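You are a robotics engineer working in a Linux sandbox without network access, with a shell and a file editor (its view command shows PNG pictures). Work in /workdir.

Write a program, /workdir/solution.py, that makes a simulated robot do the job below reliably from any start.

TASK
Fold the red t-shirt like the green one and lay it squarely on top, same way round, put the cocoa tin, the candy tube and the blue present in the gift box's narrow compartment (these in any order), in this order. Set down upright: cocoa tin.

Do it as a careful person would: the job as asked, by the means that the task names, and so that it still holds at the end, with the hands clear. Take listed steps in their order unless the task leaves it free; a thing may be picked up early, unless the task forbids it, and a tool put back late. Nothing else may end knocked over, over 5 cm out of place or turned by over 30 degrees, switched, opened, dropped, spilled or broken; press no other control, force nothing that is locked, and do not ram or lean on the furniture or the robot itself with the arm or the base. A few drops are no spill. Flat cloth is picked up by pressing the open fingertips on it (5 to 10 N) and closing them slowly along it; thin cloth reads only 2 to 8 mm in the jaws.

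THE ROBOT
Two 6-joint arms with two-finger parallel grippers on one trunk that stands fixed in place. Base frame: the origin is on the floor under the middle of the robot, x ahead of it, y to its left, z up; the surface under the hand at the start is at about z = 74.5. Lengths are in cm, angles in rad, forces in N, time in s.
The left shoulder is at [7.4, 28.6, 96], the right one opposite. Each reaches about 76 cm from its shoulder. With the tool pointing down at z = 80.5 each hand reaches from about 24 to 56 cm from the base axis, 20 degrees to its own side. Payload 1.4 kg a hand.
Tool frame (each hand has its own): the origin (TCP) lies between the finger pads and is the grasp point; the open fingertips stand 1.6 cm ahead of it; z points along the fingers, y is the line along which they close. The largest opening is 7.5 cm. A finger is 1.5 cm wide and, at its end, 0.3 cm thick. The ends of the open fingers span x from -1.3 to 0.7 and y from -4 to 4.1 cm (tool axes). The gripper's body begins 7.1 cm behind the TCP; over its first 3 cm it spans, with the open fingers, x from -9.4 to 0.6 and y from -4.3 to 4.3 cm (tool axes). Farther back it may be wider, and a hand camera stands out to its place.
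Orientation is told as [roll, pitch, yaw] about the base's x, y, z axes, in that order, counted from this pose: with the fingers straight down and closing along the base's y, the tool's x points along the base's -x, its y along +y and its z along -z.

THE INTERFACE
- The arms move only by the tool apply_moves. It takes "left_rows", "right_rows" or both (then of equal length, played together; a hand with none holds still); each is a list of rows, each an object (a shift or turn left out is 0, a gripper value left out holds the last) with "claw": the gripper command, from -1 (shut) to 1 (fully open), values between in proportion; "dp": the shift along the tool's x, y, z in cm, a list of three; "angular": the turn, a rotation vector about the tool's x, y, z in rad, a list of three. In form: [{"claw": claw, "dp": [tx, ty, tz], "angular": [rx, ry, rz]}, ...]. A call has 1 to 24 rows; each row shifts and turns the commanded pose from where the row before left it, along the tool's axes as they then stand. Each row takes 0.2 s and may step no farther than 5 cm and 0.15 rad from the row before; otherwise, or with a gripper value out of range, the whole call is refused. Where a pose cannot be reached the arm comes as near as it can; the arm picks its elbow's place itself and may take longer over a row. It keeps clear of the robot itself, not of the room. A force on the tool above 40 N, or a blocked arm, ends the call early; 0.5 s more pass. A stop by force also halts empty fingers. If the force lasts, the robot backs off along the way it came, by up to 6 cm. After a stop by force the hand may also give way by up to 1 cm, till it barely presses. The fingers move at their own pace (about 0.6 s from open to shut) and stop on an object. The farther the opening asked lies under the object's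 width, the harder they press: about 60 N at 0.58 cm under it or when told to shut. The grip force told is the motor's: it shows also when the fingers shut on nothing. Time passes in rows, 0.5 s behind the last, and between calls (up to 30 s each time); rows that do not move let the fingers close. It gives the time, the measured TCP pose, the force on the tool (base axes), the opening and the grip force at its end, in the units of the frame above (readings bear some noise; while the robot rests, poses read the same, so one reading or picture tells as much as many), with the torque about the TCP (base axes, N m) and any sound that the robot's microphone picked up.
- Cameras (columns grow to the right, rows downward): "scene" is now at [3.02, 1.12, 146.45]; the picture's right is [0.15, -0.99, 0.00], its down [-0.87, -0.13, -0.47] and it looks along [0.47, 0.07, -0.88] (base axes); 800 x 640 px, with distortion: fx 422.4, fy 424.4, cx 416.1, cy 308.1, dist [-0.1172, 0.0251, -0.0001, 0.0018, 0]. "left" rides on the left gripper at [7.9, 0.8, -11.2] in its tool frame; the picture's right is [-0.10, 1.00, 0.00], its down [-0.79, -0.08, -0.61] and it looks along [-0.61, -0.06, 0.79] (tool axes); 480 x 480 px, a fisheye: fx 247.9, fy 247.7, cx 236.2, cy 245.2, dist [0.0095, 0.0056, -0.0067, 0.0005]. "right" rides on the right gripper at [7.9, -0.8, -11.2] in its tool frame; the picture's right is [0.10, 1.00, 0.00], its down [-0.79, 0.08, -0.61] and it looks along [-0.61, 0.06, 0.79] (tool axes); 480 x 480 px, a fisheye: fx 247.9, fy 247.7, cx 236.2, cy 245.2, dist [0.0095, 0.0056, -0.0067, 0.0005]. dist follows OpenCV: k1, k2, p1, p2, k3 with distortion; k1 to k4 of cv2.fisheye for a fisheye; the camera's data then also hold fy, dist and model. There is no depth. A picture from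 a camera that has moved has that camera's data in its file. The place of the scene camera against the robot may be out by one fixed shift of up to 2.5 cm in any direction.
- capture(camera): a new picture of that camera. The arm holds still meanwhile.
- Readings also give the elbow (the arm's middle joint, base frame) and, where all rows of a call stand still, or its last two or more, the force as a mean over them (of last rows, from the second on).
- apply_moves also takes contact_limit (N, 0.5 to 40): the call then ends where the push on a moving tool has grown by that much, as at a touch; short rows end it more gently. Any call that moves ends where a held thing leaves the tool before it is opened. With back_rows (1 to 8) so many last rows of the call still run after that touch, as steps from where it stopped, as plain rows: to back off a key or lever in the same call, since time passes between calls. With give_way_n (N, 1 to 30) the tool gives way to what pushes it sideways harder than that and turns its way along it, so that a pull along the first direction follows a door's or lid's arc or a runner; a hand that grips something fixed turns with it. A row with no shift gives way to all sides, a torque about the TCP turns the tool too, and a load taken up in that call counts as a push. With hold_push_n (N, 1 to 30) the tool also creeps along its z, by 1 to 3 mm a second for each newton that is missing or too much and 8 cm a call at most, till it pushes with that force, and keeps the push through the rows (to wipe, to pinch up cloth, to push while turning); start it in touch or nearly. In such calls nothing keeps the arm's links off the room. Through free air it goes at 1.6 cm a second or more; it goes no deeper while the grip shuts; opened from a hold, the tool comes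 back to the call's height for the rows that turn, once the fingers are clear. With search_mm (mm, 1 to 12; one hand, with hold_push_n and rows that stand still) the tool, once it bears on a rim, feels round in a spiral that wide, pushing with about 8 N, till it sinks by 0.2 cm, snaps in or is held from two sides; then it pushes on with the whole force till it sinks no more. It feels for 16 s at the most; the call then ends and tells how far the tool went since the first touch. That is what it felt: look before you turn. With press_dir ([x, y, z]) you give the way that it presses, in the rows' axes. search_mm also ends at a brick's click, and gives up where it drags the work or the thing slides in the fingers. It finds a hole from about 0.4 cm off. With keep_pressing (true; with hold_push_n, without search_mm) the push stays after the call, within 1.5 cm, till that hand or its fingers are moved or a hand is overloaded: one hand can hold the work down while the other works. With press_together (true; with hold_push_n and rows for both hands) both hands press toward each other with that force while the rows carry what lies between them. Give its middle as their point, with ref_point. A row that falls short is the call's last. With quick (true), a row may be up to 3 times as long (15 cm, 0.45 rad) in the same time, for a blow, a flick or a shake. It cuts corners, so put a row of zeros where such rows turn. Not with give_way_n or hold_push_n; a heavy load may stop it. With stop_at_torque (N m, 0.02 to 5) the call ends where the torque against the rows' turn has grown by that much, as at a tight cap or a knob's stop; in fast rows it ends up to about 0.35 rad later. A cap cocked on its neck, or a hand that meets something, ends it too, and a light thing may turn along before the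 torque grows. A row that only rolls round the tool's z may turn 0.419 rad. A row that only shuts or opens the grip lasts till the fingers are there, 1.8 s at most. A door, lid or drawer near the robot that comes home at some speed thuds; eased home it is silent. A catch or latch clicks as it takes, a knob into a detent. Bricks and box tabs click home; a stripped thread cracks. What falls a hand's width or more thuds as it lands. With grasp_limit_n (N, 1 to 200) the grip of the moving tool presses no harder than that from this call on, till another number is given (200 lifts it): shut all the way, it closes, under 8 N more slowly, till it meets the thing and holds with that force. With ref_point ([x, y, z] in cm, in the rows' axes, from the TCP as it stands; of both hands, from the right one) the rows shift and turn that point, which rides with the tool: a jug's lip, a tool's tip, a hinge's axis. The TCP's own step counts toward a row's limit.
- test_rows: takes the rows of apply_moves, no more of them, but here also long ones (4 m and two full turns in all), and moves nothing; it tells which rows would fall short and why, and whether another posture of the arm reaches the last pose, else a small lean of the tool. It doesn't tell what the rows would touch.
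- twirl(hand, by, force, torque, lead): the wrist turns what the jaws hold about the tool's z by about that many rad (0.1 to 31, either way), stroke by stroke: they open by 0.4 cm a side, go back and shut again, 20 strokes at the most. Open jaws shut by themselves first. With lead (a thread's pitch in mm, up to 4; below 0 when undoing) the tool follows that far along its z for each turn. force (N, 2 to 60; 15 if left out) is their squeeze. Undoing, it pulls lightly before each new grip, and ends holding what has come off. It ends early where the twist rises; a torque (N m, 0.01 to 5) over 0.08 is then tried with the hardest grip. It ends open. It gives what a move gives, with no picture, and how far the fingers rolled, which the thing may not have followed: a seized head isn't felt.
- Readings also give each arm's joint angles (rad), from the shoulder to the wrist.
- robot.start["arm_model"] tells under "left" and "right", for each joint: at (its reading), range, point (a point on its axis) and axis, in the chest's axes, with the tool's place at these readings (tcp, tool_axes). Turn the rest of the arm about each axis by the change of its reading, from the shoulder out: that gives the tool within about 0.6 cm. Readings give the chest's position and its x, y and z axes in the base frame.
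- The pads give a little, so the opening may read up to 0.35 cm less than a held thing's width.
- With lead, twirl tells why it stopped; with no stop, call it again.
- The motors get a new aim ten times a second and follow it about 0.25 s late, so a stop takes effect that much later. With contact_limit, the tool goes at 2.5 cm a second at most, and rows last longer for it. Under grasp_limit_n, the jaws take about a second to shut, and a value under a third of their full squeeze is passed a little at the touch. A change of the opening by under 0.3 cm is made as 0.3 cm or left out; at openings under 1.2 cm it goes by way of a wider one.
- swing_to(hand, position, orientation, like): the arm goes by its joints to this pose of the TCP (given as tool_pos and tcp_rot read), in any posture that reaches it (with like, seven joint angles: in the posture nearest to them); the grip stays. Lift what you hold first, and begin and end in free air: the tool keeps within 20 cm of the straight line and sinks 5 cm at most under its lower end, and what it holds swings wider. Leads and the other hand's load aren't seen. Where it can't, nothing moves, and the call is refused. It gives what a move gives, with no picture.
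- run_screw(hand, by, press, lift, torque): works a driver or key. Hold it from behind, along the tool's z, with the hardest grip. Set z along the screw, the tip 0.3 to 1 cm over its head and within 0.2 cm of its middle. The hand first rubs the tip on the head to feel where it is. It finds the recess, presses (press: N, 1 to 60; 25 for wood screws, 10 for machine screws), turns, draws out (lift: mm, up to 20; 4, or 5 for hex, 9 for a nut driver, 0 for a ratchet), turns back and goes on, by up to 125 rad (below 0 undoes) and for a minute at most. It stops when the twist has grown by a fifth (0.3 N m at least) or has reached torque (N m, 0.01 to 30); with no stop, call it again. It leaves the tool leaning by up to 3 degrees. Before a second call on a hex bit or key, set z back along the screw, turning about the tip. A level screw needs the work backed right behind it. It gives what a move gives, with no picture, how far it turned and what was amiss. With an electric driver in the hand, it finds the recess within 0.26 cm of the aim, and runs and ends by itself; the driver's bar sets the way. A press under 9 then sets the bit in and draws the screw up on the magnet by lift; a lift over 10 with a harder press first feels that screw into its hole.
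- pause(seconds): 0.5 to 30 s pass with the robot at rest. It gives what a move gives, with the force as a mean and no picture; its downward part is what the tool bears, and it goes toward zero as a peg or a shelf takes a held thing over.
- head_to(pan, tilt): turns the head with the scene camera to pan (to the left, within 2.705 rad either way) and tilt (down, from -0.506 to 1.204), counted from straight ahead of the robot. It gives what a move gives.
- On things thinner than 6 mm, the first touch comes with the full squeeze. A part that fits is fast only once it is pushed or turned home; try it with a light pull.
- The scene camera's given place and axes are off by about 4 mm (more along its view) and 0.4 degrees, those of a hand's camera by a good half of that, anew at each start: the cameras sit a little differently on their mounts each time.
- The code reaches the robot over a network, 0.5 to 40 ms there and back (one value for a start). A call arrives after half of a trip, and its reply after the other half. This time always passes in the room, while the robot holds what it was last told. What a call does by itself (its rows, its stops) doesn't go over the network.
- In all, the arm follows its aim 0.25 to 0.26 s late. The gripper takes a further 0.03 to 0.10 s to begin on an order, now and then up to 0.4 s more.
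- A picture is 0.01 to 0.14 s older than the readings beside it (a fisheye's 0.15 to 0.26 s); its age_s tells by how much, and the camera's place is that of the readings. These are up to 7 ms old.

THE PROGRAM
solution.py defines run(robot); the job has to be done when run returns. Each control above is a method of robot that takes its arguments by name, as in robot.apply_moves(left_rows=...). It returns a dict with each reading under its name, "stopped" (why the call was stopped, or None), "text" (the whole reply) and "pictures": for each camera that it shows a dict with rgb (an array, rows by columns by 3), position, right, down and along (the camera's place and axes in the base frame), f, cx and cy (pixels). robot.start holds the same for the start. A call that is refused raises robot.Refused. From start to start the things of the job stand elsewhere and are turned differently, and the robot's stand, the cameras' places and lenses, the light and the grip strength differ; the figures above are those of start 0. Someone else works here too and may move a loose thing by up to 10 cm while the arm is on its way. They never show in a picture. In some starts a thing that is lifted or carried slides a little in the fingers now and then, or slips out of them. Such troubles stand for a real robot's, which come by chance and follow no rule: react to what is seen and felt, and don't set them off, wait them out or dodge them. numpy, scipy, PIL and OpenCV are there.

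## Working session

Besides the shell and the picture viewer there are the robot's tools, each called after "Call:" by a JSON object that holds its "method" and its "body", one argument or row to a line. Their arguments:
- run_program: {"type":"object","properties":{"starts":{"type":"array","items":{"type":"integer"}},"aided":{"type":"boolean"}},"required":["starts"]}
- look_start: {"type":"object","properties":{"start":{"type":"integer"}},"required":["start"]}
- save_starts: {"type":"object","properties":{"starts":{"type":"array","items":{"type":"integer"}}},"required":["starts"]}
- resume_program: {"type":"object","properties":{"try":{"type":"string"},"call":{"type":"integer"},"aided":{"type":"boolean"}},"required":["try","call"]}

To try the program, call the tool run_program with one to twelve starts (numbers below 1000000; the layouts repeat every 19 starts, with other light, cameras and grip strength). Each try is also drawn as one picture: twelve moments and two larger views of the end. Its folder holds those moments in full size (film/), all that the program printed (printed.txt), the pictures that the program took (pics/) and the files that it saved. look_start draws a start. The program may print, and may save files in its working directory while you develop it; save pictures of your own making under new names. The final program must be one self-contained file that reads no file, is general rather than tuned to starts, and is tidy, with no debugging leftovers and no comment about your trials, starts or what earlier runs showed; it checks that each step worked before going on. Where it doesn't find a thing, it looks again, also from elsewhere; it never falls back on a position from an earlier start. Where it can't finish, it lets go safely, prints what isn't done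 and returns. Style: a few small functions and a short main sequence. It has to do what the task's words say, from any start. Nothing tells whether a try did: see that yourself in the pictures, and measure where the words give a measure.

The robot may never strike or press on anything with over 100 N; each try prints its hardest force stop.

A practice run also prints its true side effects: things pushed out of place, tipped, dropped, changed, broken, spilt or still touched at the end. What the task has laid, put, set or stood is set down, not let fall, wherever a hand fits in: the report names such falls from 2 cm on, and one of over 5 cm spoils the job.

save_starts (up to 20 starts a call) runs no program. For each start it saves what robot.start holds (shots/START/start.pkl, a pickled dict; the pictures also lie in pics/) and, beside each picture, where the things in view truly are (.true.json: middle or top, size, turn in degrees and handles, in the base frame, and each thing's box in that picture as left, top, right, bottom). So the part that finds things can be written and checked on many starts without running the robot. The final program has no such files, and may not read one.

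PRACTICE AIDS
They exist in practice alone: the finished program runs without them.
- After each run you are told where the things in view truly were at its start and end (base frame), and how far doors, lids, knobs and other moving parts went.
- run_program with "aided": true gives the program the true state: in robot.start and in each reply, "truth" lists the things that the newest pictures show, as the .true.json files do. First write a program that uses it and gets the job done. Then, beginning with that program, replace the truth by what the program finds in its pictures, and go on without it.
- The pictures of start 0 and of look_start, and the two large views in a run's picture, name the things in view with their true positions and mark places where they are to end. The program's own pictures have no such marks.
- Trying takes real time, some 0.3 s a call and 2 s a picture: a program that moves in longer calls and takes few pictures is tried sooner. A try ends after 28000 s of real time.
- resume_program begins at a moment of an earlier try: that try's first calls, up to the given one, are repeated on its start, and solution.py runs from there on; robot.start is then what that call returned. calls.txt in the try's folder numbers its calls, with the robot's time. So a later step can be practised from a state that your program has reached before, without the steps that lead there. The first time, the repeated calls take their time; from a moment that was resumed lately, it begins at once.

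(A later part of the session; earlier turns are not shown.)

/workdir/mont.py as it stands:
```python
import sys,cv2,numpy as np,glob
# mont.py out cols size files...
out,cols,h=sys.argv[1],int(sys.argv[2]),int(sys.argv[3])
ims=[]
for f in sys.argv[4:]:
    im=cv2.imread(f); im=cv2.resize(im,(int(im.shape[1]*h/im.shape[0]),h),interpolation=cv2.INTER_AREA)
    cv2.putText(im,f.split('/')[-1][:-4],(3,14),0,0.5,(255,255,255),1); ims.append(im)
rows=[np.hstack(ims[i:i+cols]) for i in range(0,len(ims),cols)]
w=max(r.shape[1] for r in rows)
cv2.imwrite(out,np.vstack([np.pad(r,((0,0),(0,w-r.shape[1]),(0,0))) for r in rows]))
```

```bash
cd /workdir; for n in 0 1 3 4; do echo == $n; cat runs/016_start$n/log.txt; done; ls runs/016_start1/pics | head -50
```

```text
== 0
true (21.9 32.5 -1°) (47.8 -13.8 1°) (42.9 -13.9 1°)
survey (21.3 31.6 -0°) (47.7 -14.3 1°) (42.7 -14.4 2°) [0.99 1.   1.  ] [ 0.   0.  -1.3]
offset left [0.3 1.7 0.1] [-0.  1.  1.] 1.0 161
offset right [-0.5  2.4  0.1] [-1.  0. -1.] 0.97 234
shirt (21.2 33.7 -0°)
TROUBLE t=14 l [21.8 47.1 76.1] d[0. 0. 0.] a[90. -1. -1.] F[-1. -2.  0.] w 3.40 | r [21.5 18.5 77.5] d[0. 0. 0.] a[90.  4. -3.] F[-0. -2.  1.] w 3.44
right hand out of reach, approached as far as the arm can: row 3 (row 3: the arm can't take that pose from this posture; short by 1.4 cm and 0.0 rad)
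== 1
true (25.5 37.9 -6°) (46.2 -17.4 -2°) (41.3 -17.3 -2°)
survey (24.8 39.1 -5°) (45.8 -16.5 -1°) (40.8 -16.4 -1°) [1.   0.84 1.  ] [ 0.   0.  -0.9]
offset left [ 0.9 -2.6 -0.1] [ 0. -2.  4.] 1.0 185
offset right [0.4 0.3 0. ] [-0.  1. -1.] 1.0 272
shirt (25.4 37.9 -5°)
down    t=18 l [27.4 51.  74.7] d[-0.4 -0.6 -0.9] a[84.  1. -3.] F[-0.  1.  4.] w 3.44 | r [24.2 24.8 75.4] d[-0.4 -3.  -4.3] a[85. 22. -2.] F[-3. -5.  8.] w 3.40
   off [array([-0.1, -0.1]), array([-0.1,  0.2])]
shut    t=29 l [27.6 50.9 74.6] d[-0.5 -0.5 -0.8] a[84.  1. -3.] F[0. 0. 5.] w 0.37 | r [24.8 24.7 75.5] d[-1.  -3.  -4.3] a[84. 22. -3.] F[-2. -5.  8.] w 0.18
   widths [0.22, 0.18]
aim (9.0 28.0 0°)
over    t=38 l [44.9 41.8 81.3] d[ 1.1  1.  -0.3] a[89. -2.  1.] F[-4. -2. -0.] w 0.22 | r [45.2 13.3 81.6] d[ 0.8 -0.1 -0.6] a[ 92.  17. -15.] F[-5. -5. -1.] w 0.18
offset left [0.8 0.9 0.2] [-1. -4. -5.] 0.82 211
offset right [5.4 2.5 0.5] [ 1.  1. -8.] 0.9 154
upper (12.6 23.6 9°)
there   t=44 l [49.5 44.4 76.1] d[-0.3  1.1 -0.9] a[98. -2.  9.] F[-6. -4.  1.] w 0.22 | r [54.2 15.9 76.5] d[ 0.8 -1.1 -1.5] a[101.  27. -27.] F[-4. -1.  1.] w 0.18
wiped   t=48 l [53.1 46.3 75.4] d[ 0.6 -0.1 -0.9] a[100.   1.   4.] F[-4. -2.  1.] w 3.03 | r [59.6 16.6 76.8] d[-0.1 -1.  -2.9] a[100.  32. -39.] F[-5. -4.  4.] w 3.00
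pile (41.5 -17.5 -1°)
found upper (15.6 19.8 18°) 0.88
TRUE  corners [[34.6, 25.0], [24.6, 19.8], [25.2, -20.7], [35.2, -25.4]] own [[42.0, -17.7], [43.3, 14.4], [34.6, 25.0], [35.2, -25.4]] neck [43.7 -0.3] top 76.3
offset left [-0.5  0.2  0.1] [-3. -2.  4.] 1.0 215
down    t=65 l [51.2  7.2 74.6] d[-1.3  0.5 -2.4] a[-12.   9.   2.] F[-4.  2.  4.] w 3.63
   off [array([-0.3,  0.1])]
shut    t=71 l [51.3  7.5 74.6] d[-1.3  0.2 -2.4] a[-12.   9.   3.] F[0. 1. 8.] w 0.30
   widths [0.3]
there   t=79 l [44.9 30.1 77. ] d[-0.5 -0.3 -0.8] a[ 33.   1. -34.] F[1. 0. 2.] w 0.26
found upper (15.3 19.3 16°) 0.8
TRUE  corners [[34.6, 24.9], [24.7, 19.8], [21.9, -9.1], [43.1, -9.0]] own [[40.8, -3.7], [43.3, 14.5], [34.6, 24.9], [34.1, 4.1]] neck [43.6 -0.3] top 78.9
near 21.5 edge v -9.8..-9.2
offset left [ 0.1 -0.3 -0.4] [-0. -1.  4.] 1.0 163
offset right [-0.4  1.2  0. ] [-1.  0. -0.] 1.0 218
down    t=101 l [55.6 21.2 75.7] d[-1.6  0.5 -3.3] a[ 21.   2. -10.] F[-5. -1.  8.] w 5.96 | r [40.3 18.1 75.6] d[-2.6 -2.6 -4.5] a[17. 27.  6.] F[ 2.  1. 10.] w 5.99
   off [array([-0.2, -0.2]), array([0.2, 0.2])]
shut    t=107 l [55.  21.6 75.3] d[-1.   0.1 -2.9] a[ 21.   1. -10.] F[-2.  2.  6.] w 0.33 | r [39.9 19.2 75.7] d[-2.2 -3.7 -4.6] a[17. 27.  9.] F[ 1.  4. 10.] w 0.81
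   widths [0.33, 0.74]
over    t=116 l [ 48.1 -19.3 109.9] d[ 0.2 -0.9  0.1] a[ 10.  10. -64.] F[-4.  3. -2.] w 0.33 | r [ 32.8 -18.8 109.7] d[-0.5 -1.   0.3] a[ 1. 32. -9.] F[1. 1. 0.] w 0.70
hinge   t=119 l [ 47.8 -26.   94.5] d[ 0.4 -0.6 -0.5] a[ 10.   8. -59.] F[-3.  3.  0.] w 0.33 | r [ 31.8 -26.4  94. ] d[0.4 0.  0. ] a[-2. 21. -1.] F[2. 1. 0.] w 0.70
laid    t=127 l [ 48.2 -12.   79.8] d[-0.  -0.1 -0.8] a[  2.  -1. -42.] F[-7.  4.  1.] w 0.30 | r [ 32.6 -11.8  80.2] d[-0.6  0.1 -0.6] a[  6.  26. -27.] F[-1. -3.  2.] w 0.70
TRUE END corners [[7.8, 7.0], [-11.1, 5.4], [-7.0, -11.4], [11.0, -9.7]] own [[6.2, -0.6], [2.8, 0.4], [3.3, -3.3], [0.4, -1.9]] neck [ 9.7 -4.9] top 82.3
== 3
true (31.9 33.8 7°) (46.3 -9.2 -1°) (41.4 -9.1 -1°)
survey (32.0 34.3 6°) (46.5 -8.8 -1°) (41.6 -8.7 -1°) [1. 1. 1.] [ 0.   0.  -0.9]
offset left [-0.2  0.1  0. ] [-0.  1.  1.] 1.0 156
offset right [0.2 1.2 0.1] [-1.  2. -6.] 1.0 234
shirt (32.0 34.9 6°)
down    t=19 l [30.4 49.1 74.6] d[-1.  -0.4 -0.9] a[96.  1. -3.] F[1. 0. 2.] w 3.42 | r [34.5 20.9 75.4] d[-1.4 -2.1 -4.4] a[96. 22. -5.] F[ 1.  2. 11.] w 3.35
   off [array([-0.2, -0. ]), array([0.1, 0. ])]
shut    t=30 l [30.8 49.1 74.7] d[-1.3 -0.5 -1. ] a[97.  1. -4.] F[ 1. -0.  6.] w 0.25 | r [35.6 21.  75.4] d[-2.6 -2.3 -4.4] a[95. 22. -7.] F[2. 0. 9.] w 0.36
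   widths [0.25, 0.36]
aim (9.0 34.1 0°)
over    t=38 l [45.1 48.1 81.4] d[ 0.9  0.8 -0.4] a[89. -2.  1.] F[-5. -3. -0.] w 0.25 | r [45.2 19.  81.7] d[ 0.8  0.3 -0.7] a[ 93.  26. -20.] F[-5. -6. -2.] w 0.36
offset left [ 2.2 -0.5  0.1] [-2. -1. -2.] 0.83 206
offset right [3.7 0.9 0.6] [-1.  2. -5.] 0.89 176
upper (12.0 32.3 3°)
there   t=44 l [51.2 49.3 76.5] d[-0.4  0.3 -0.9] a[93.  1.  4.] F[-7. -3.  1.] w 0.25 | r [52.7 20.1 76.9] d[ 0.4 -0.9 -2.3] a[ 93.  37. -27.] F[-2.  0.  2.] w 0.36
wiped   t=50 l [53.9 49.7 75. ] d[ 1.3  0.2 -0.7] a[94.  5. -3.] F[4. 3. 6.] w 2.95 | r [57.5 21.5 77.4] d[-0.  -2.1 -4.4] a[ 92.  41. -42.] F[-5. -4.  4.] w 2.95
pile (41.6 -8.1 -1°)
found upper (14.7 31.4 6°) 0.9
TRUE  corners [[34.7, 23.7], [24.5, 19.1], [25.4, -21.3], [35.7, -25.6]] own [[42.6, -16.8], [42.4, 14.2], [34.7, 23.7], [35.7, -25.6]] neck [43.2 -0.5] top 76.6
offset left [-0.4 -1.8  0. ] [1. 0. 1.] 1.0 205
down    t=66 l [47.3  9.8 74.6] d[-0.8  0.2 -2. ] a[-24.   1.   2.] F[0. 0. 5.] w 3.56
   off [array([-0.1,  0.1])]
shut    t=67 l [47.4 10.1 74.7] d[-0.9 -0.2 -2. ] a[-24.   0.   3.] F[-1.  1.  4.] w 0.18
   widths [0.18]
there   t=74 l [45.5 35.7 77. ] d[-0.3 -0.4 -0.9] a[ 21.   1. -34.] F[0. 1. 1.] w 0.18
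found upper (14.6 31.2 6°) 0.75
TRUE  corners [[34.4, 23.8], [24.3, 18.9], [22.0, -10.7], [43.0, -10.5]] own [[42.5, -9.3], [42.6, 14.0], [34.4, 23.8], [34.5, 2.7]] neck [43.2 -1.2] top 78.4
near 21.5 edge v -9.5..-10.0
offset left [ 0.1 -1.6 -0.3] [ 1. -1.  2.] 1.0 182
offset right [-0.3  0.1 -0. ] [ 1.  0. -4.] 1.0 262
down    t=102 l [54.7 24.  75.3] d[-2.7 -0.2 -2.9] a[-8. 11. 15.] F[-4.  3.  6.] w 5.98 | r [38.6 25.  76.5] d[-2.7 -4.6 -6.8] a[ 8. 42. 15.] F[1. 2. 9.] w 5.94
   off [array([-0.3, -0.2]), array([-0.1,  0.4])]
shut    t=105 l [54.5 23.9 75.3] d[-2.4 -0.1 -2.8] a[-7. 11. 15.] F[-2.  1.  6.] w 0.65 | r [38.3 24.9 76.2] d[-2.4 -4.5 -6.5] a[ 8. 42. 14.] F[-0.  0.  9.] w 0.72
   widths [0.65, 0.68]
over    t=114 l [ 47.5 -10.1 109.9] d[ 0.9 -0.5  0.1] a[ -7.  41. -30.] F[-4.  2. -4.] w 0.61 | r [ 32.8  -9.5 110.1] d[-0.4 -0.9 -0.1] a[-32.  37.  15.] F[2. 2. 2.] w 0.68
hinge   t=118 l [ 47.5 -16.8  93.8] d[ 0.8 -0.3  0.2] a[  6.  15. -37.] F[-4.  4. -2.] w 0.58 | r [ 32.4 -16.7  94.4] d[-0.  -0.2 -0.4] a[ 1. 22. -8.] F[1. 1. 0.] w 0.65
laid    t=125 l [48.4 -2.7 80.2] d[ 0.3  0.6 -0.7] a[ -1.  -4. -34.] F[-2.  0.  1.] w 0.58 | r [32.7 -2.3 80.4] d[-0.8 -0.2 -1.2] a[  1.  27. -23.] F[ 0. -2.  2.] w 0.65
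TRUE END corners [[-10.2, 8.1], [-11.3, -5.4], [11.4, -7.6], [9.3, 9.2]] own [[9.0, 6.7], [8.2, -1.1], [0.4, 2.1], [0.9, 0.2]] neck [ 9.8 -2.3] top 81.4
== 4
true (28.1 35.0 -14°) (43.9 -14.0 7°) (39.0 -14.7 6°)
survey (28.1 35.4 -14°) (44.0 -13.7 7°) (39.0 -14.4 7°) [1.   0.76 1.  ] [ 0.   0.  -1.7]
offset left [ 0.1 -1.1 -0. ] [ 0. -2. -3.] 1.0 192
offset right [0.1 1.4 0.1] [-0.  1. -2.] 1.0 252
shirt (28.2 35.6 -14°)
down    t=18 l [32.1 48.3 74.6] d[-0.4 -0.5 -0.9] a[75.  1. -2.] F[-0.  1.  3.] w 3.42 | r [25.1 22.4 75.8] d[-0.7 -2.2 -4.2] a[76. 16. -3.] F[ 1.  3. 12.] w 3.42
   off [array([-0.2, -0.3]), array([0., 0.])]
shut    t=24 l [32.1 48.2 74.5] d[-0.5 -0.4 -0.9] a[75.  0. -3.] F[-1.  0.  5.] w 0.22 | r [25.8 22.3 75.8] d[-1.5 -2.1 -4.2] a[76. 17. -4.] F[ 2.  3. 10.] w 0.34
TROUBLE t=26 l [32.  48.1 77.3] d[0. 0. 0.] a[76. -1. -2.] F[ 1. -1. -1.] w 0.22 | r [25.8 22.4 77.8] d[0. 0. 0.] a[76. 16. -4.] F[ 1. -1.  1.] w 0.34
right hand out of reach, approached as far as the arm can: row 5 (row 5: the arm can't take that pose from this posture; short by 1.4 cm and 0.017 rad)
000_left.json
000_left.png
000_right.json
000_right.png
000_scene.json
000_scene.png
005_scene.json
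005_scene.png
010_left.json
010_left.png
012_right.json
012_right.png
022_left.json
022_left.png
023_right.json
023_right.png
027_left.json
027_left.png
029_right.json
029_right.png
035_left.json
035_left.png
036_right.json
036_right.png
042_left.json
042_left.png
043_right.json
043_right.png
047_scene.json
047_scene.png
050_left.json
050_left.png
063_left.json
063_left.png
069_scene.json
069_scene.png
074_left.json
074_left.png
076_right.json
076_right.png
090_scene.json
090_scene.png
096_left.json
096_left.png
097_right.json
097_right.png
103_scene.json
103_scene.png
```

View /workdir/runs/016_start1/film.png

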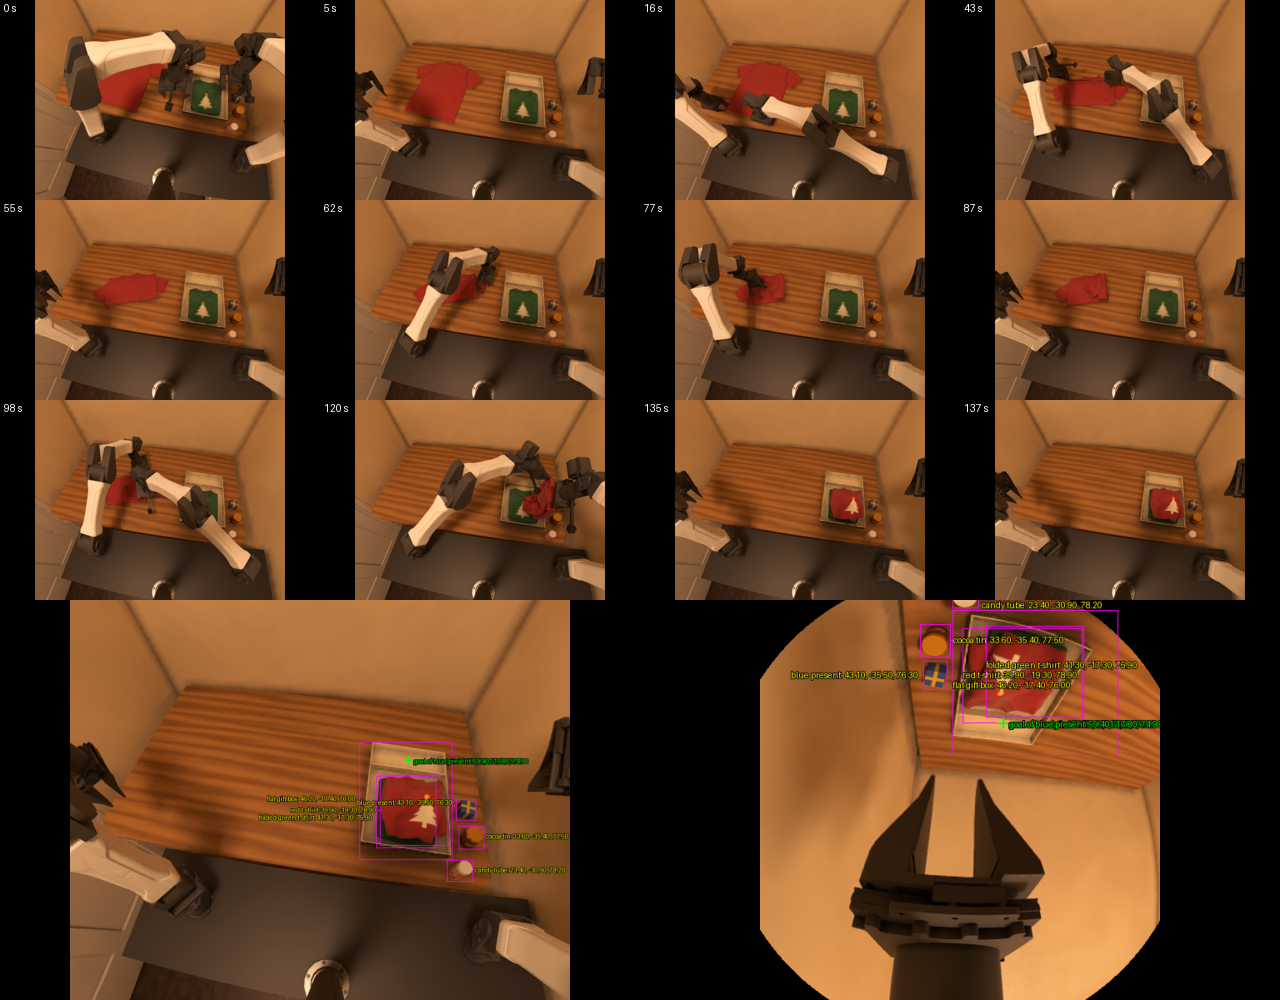

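```bash
cd /workdir && cat ort.py crop.py; ls runs/016_start3/pics/*scene.png; python ort.py v/a.png 4 6 15 75 -35 65 75 runs/016_start1/pics/{047,069,090,103}_scene.png $(ls runs/016_start3/pics/*scene.png | tail -4)
```

```text
import sys
from tl import *
# ort.py out cols scale x0 x1 y0 y1 z files
out,cols,s=sys.argv[1],int(sys.argv[2]),float(sys.argv[3]); x0,x1,y0,y1,z=map(float,sys.argv[4:9])
ims=[]
for f in sys.argv[9:]:
    im=ortho(load(f),z,(x0,x1),(y0,y1),s)
    im=np.clip(255*(im/255.)**0.7*1.1,0,255).astype(np.uint8)
    cv2.putText(im,f.split('/')[-3][:3]+'_'+f.split('/')[-3][9:]+'/'+f.split('/')[-1][:-4],(20,im.shape[0]-6),0,0.5,(255,255,255),1); ims.append(im)
rows=[np.hstack(ims[i:i+cols]) for i in range(0,len(ims),cols)]
w=max(r.shape[1] for r in rows)
cv2.imwrite(out,np.vstack([np.pad(r,((0,0),(0,w-r.shape[1]),(0,0))) for r in rows]))
import sys,cv2,numpy as np
# crop.py out cols width files...   scene pictures are cut to the table, hand pictures kept whole
out,cols,w=sys.argv[1],int(sys.argv[2]),int(sys.argv[3]); h=int(w*.65); ims=[]
for f in sys.argv[4:]:
    im=cv2.imread(f)
    if 'scene' in f: im=im[125:450,200:700]
    else: im=im[40:352]
    im=cv2.resize(im,(w,h),interpolation=cv2.INTER_CUBIC); im=np.clip(255*(im/255.)**.75*1.1,0,255).astype('uint8')
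    p=f.split('/'); cv2.putText(im,p[1][:3]+'_'+p[1][9:]+'/'+p[-1][:-4],(3,14),0,0.5,(255,255,255),1); ims.append(im)
rows=[np.hstack(ims[i:i+cols]) for i in range(0,len(ims),cols)]
cv2.imwrite(out,np.vstack([np.pad(r,((0,0),(0,cols*w-r.shape[1]),(0,0))) for r in rows]))
runs/016_start3/pics/000_scene.png
runs/016_start3/pics/005_scene.png
runs/016_start3/pics/047_scene.png
runs/016_start3/pics/069_scene.png
runs/016_start3/pics/090_scene.png
runs/016_start3/pics/103_scene.png
```

View /workdir/v/a.png

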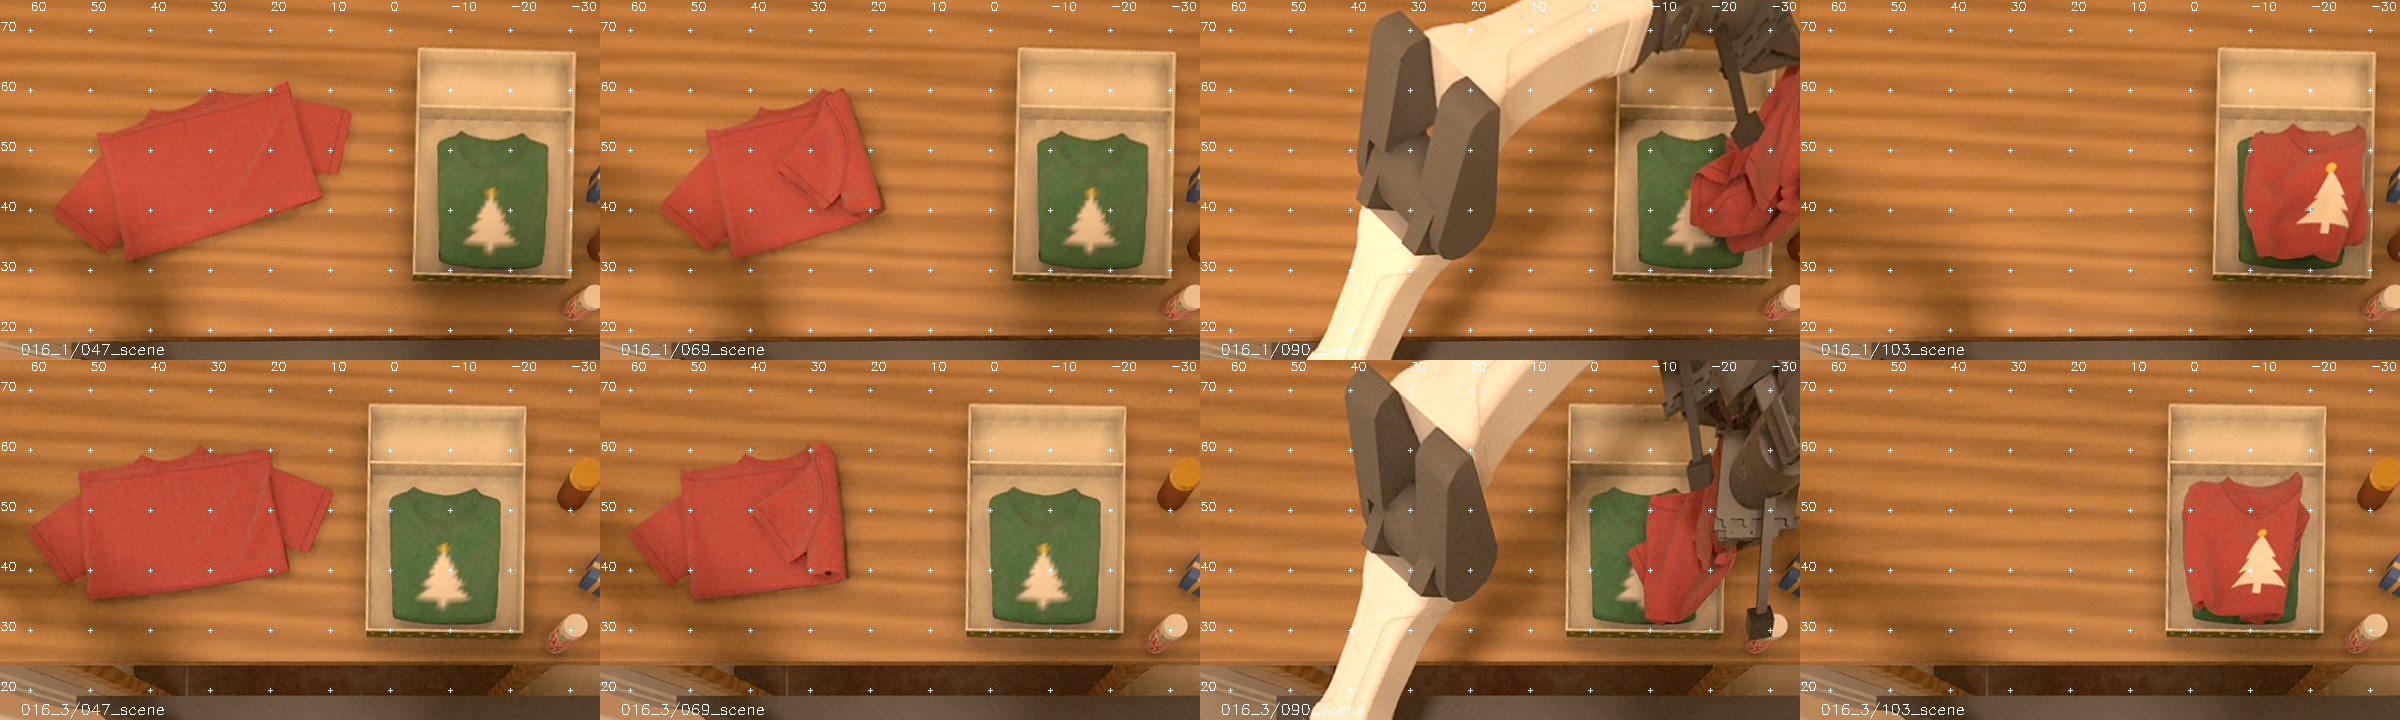

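```bash
cd /workdir; python mont.py v/a.png 4 400 runs/016_start3/pics/{027_left,029_right,035_left,036_right,074_left,076_right,096_left,097_right}.png runs/016_start1/pics/{074_left,076_right,096_left,097_right}.png
```

```text
(no output)
```

View /workdir/v/a.png

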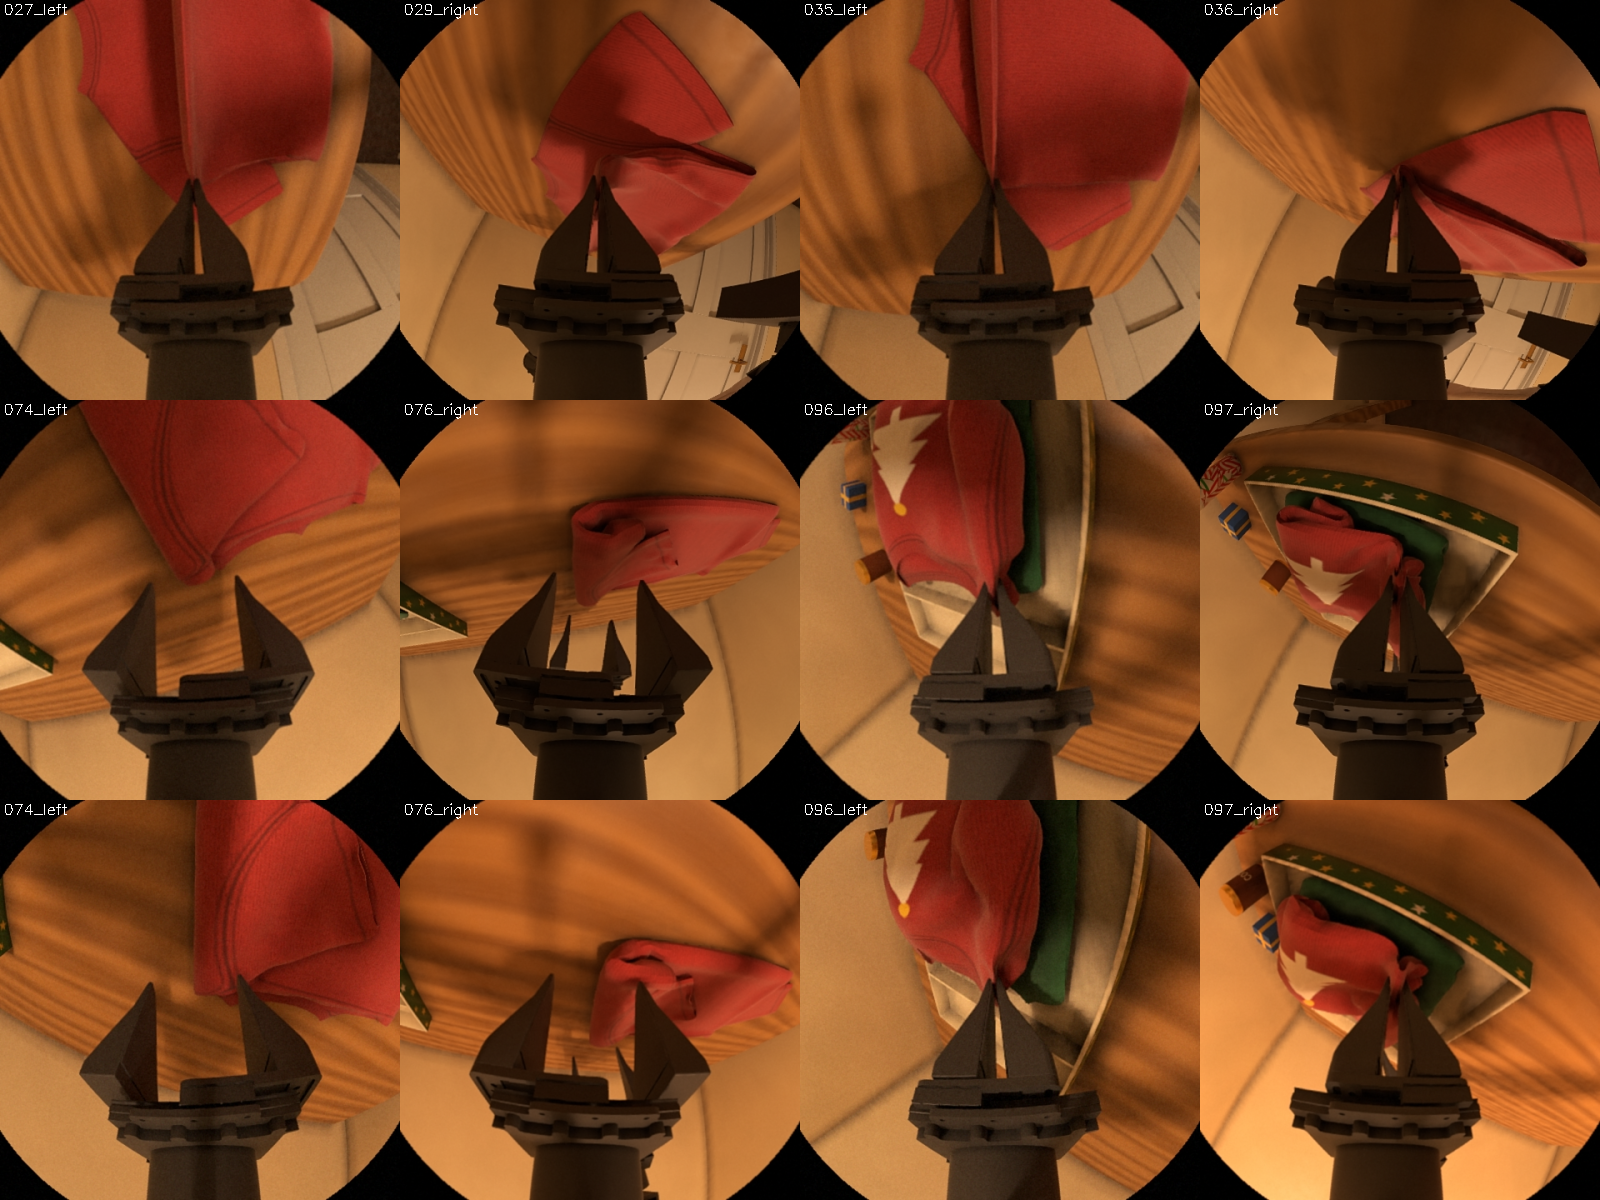

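```bash
cd /workdir && ls runs/013_start0/pics | grep png | tail -16 | tr '\n' ' '; python mont.py v/a.png 3 520 $(ls runs/013_start0/pics/*scene.png | tail -5 | head -4) $(ls runs/013_start0/pics/*right.png | tail -3 | head -2)
```

```text
036_scene.png 044_left.png 045_right.png 050_scene.png 051_right.png 054_scene.png 055_right.png 057_scene.png 058_right.png 060_scene.png 061_right.png 067_scene.png 
```

View /workdir/v/a.png

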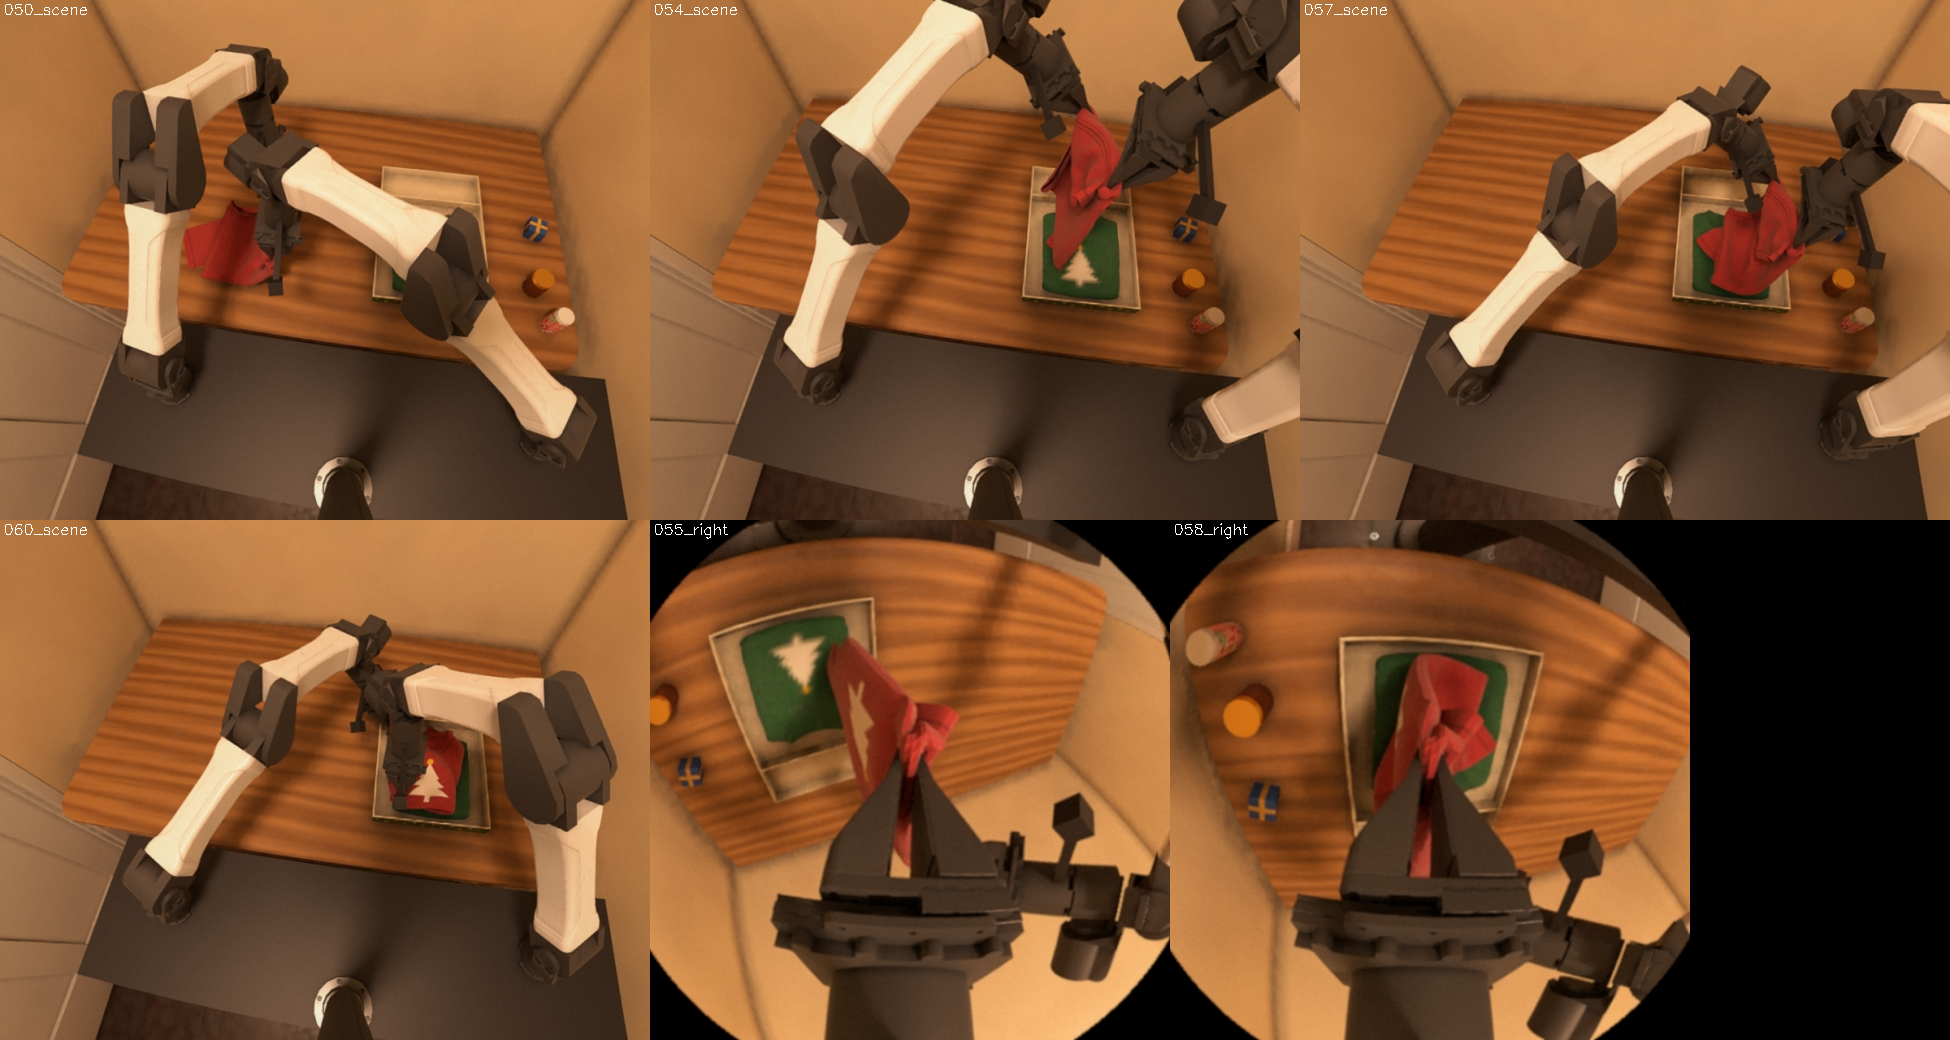

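```bash
cd /workdir && python - <<'E'
import cv2,numpy as np
ims=[]
for f in ['runs/016_start1/pics/090_scene.png','runs/016_start3/pics/090_scene.png','runs/016_start1/pics/103_scene.png','runs/016_start3/pics/103_scene.png']:
    im=cv2.imread(f)[170:430,430:690]; im=cv2.resize(im,None,fx=2,fy=2,interpolation=cv2.INTER_CUBIC); ims.append(np.clip(255*(im/255.)**.7*1.1,0,255).astype('uint8'))
cv2.imwrite('v/a.png',np.hstack(ims))
E
cat tl.py | head -40
```

```text
import numpy as np, cv2, json
def load(path):
    d=json.load(open(path.replace('.png','.json')))
    d={k:(np.array(v) if isinstance(v,list) else v) for k,v in d.items()}
    d['rgb']=cv2.imread(path)[:,:,::-1].copy()
    return d
def project(c,P):
    P=np.asarray(P,float); d=P-c['position']
    x,y,z=d@c['right'],d@c['down'],d@c['along']
    k=c['dist']
    if c['model']=='fisheye':
        r=np.hypot(x,y)+1e-9; t=np.arctan2(r,z); t2=t*t
        s=t*(1+t2*(k[0]+t2*(k[1]+t2*(k[2]+t2*k[3]))))/r
        u,v=x*s,y*s
    else:
        x,y=x/z,y/z; r2=x*x+y*y; s=1+r2*(k[0]+r2*(k[1]+r2*k[4]))
        u=x*s+2*k[2]*x*y+k[3]*(r2+2*x*x); v=y*s+k[2]*(r2+2*y*y)+2*k[3]*x*y
    return np.stack([u*c['f']+c['cx'],v*c['fy']+c['cy']],-1)
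def ortho(c,z=74.7,xr=(10,90),yr=(-55,75),s=8,grid=True):
    X,Y=np.meshgrid(np.arange(xr[1],xr[0],-1/s),np.arange(yr[1],yr[0],-1/s),indexing='ij')
    uv=project(c,np.stack([X,Y,X*0+z],-1)).astype(np.float32)
    im=cv2.remap(c['rgb'],uv[...,0],uv[...,1],cv2.INTER_CUBIC)[:,:,::-1].copy()
    if grid:
        for x in range(int(np.ceil(xr[0]/10)*10),int(xr[1]),10):
            cv2.putText(im,str(x),(0,int((xr[1]-x)*s)),0,0.4,(255,255,255),1)
            for y in range(int(np.ceil(yr[0]/10)*10),int(yr[1]),10):
                cv2.drawMarker(im,(int((yr[1]-y)*s),int((xr[1]-x)*s)),(255,255,255),cv2.MARKER_CROSS,5)
        for y in range(int(np.ceil(yr[0]/10)*10),int(yr[1]),10):
            cv2.putText(im,str(y),(int((yr[1]-y)*s),10),0,0.4,(255,255,255),1)
    return im
```

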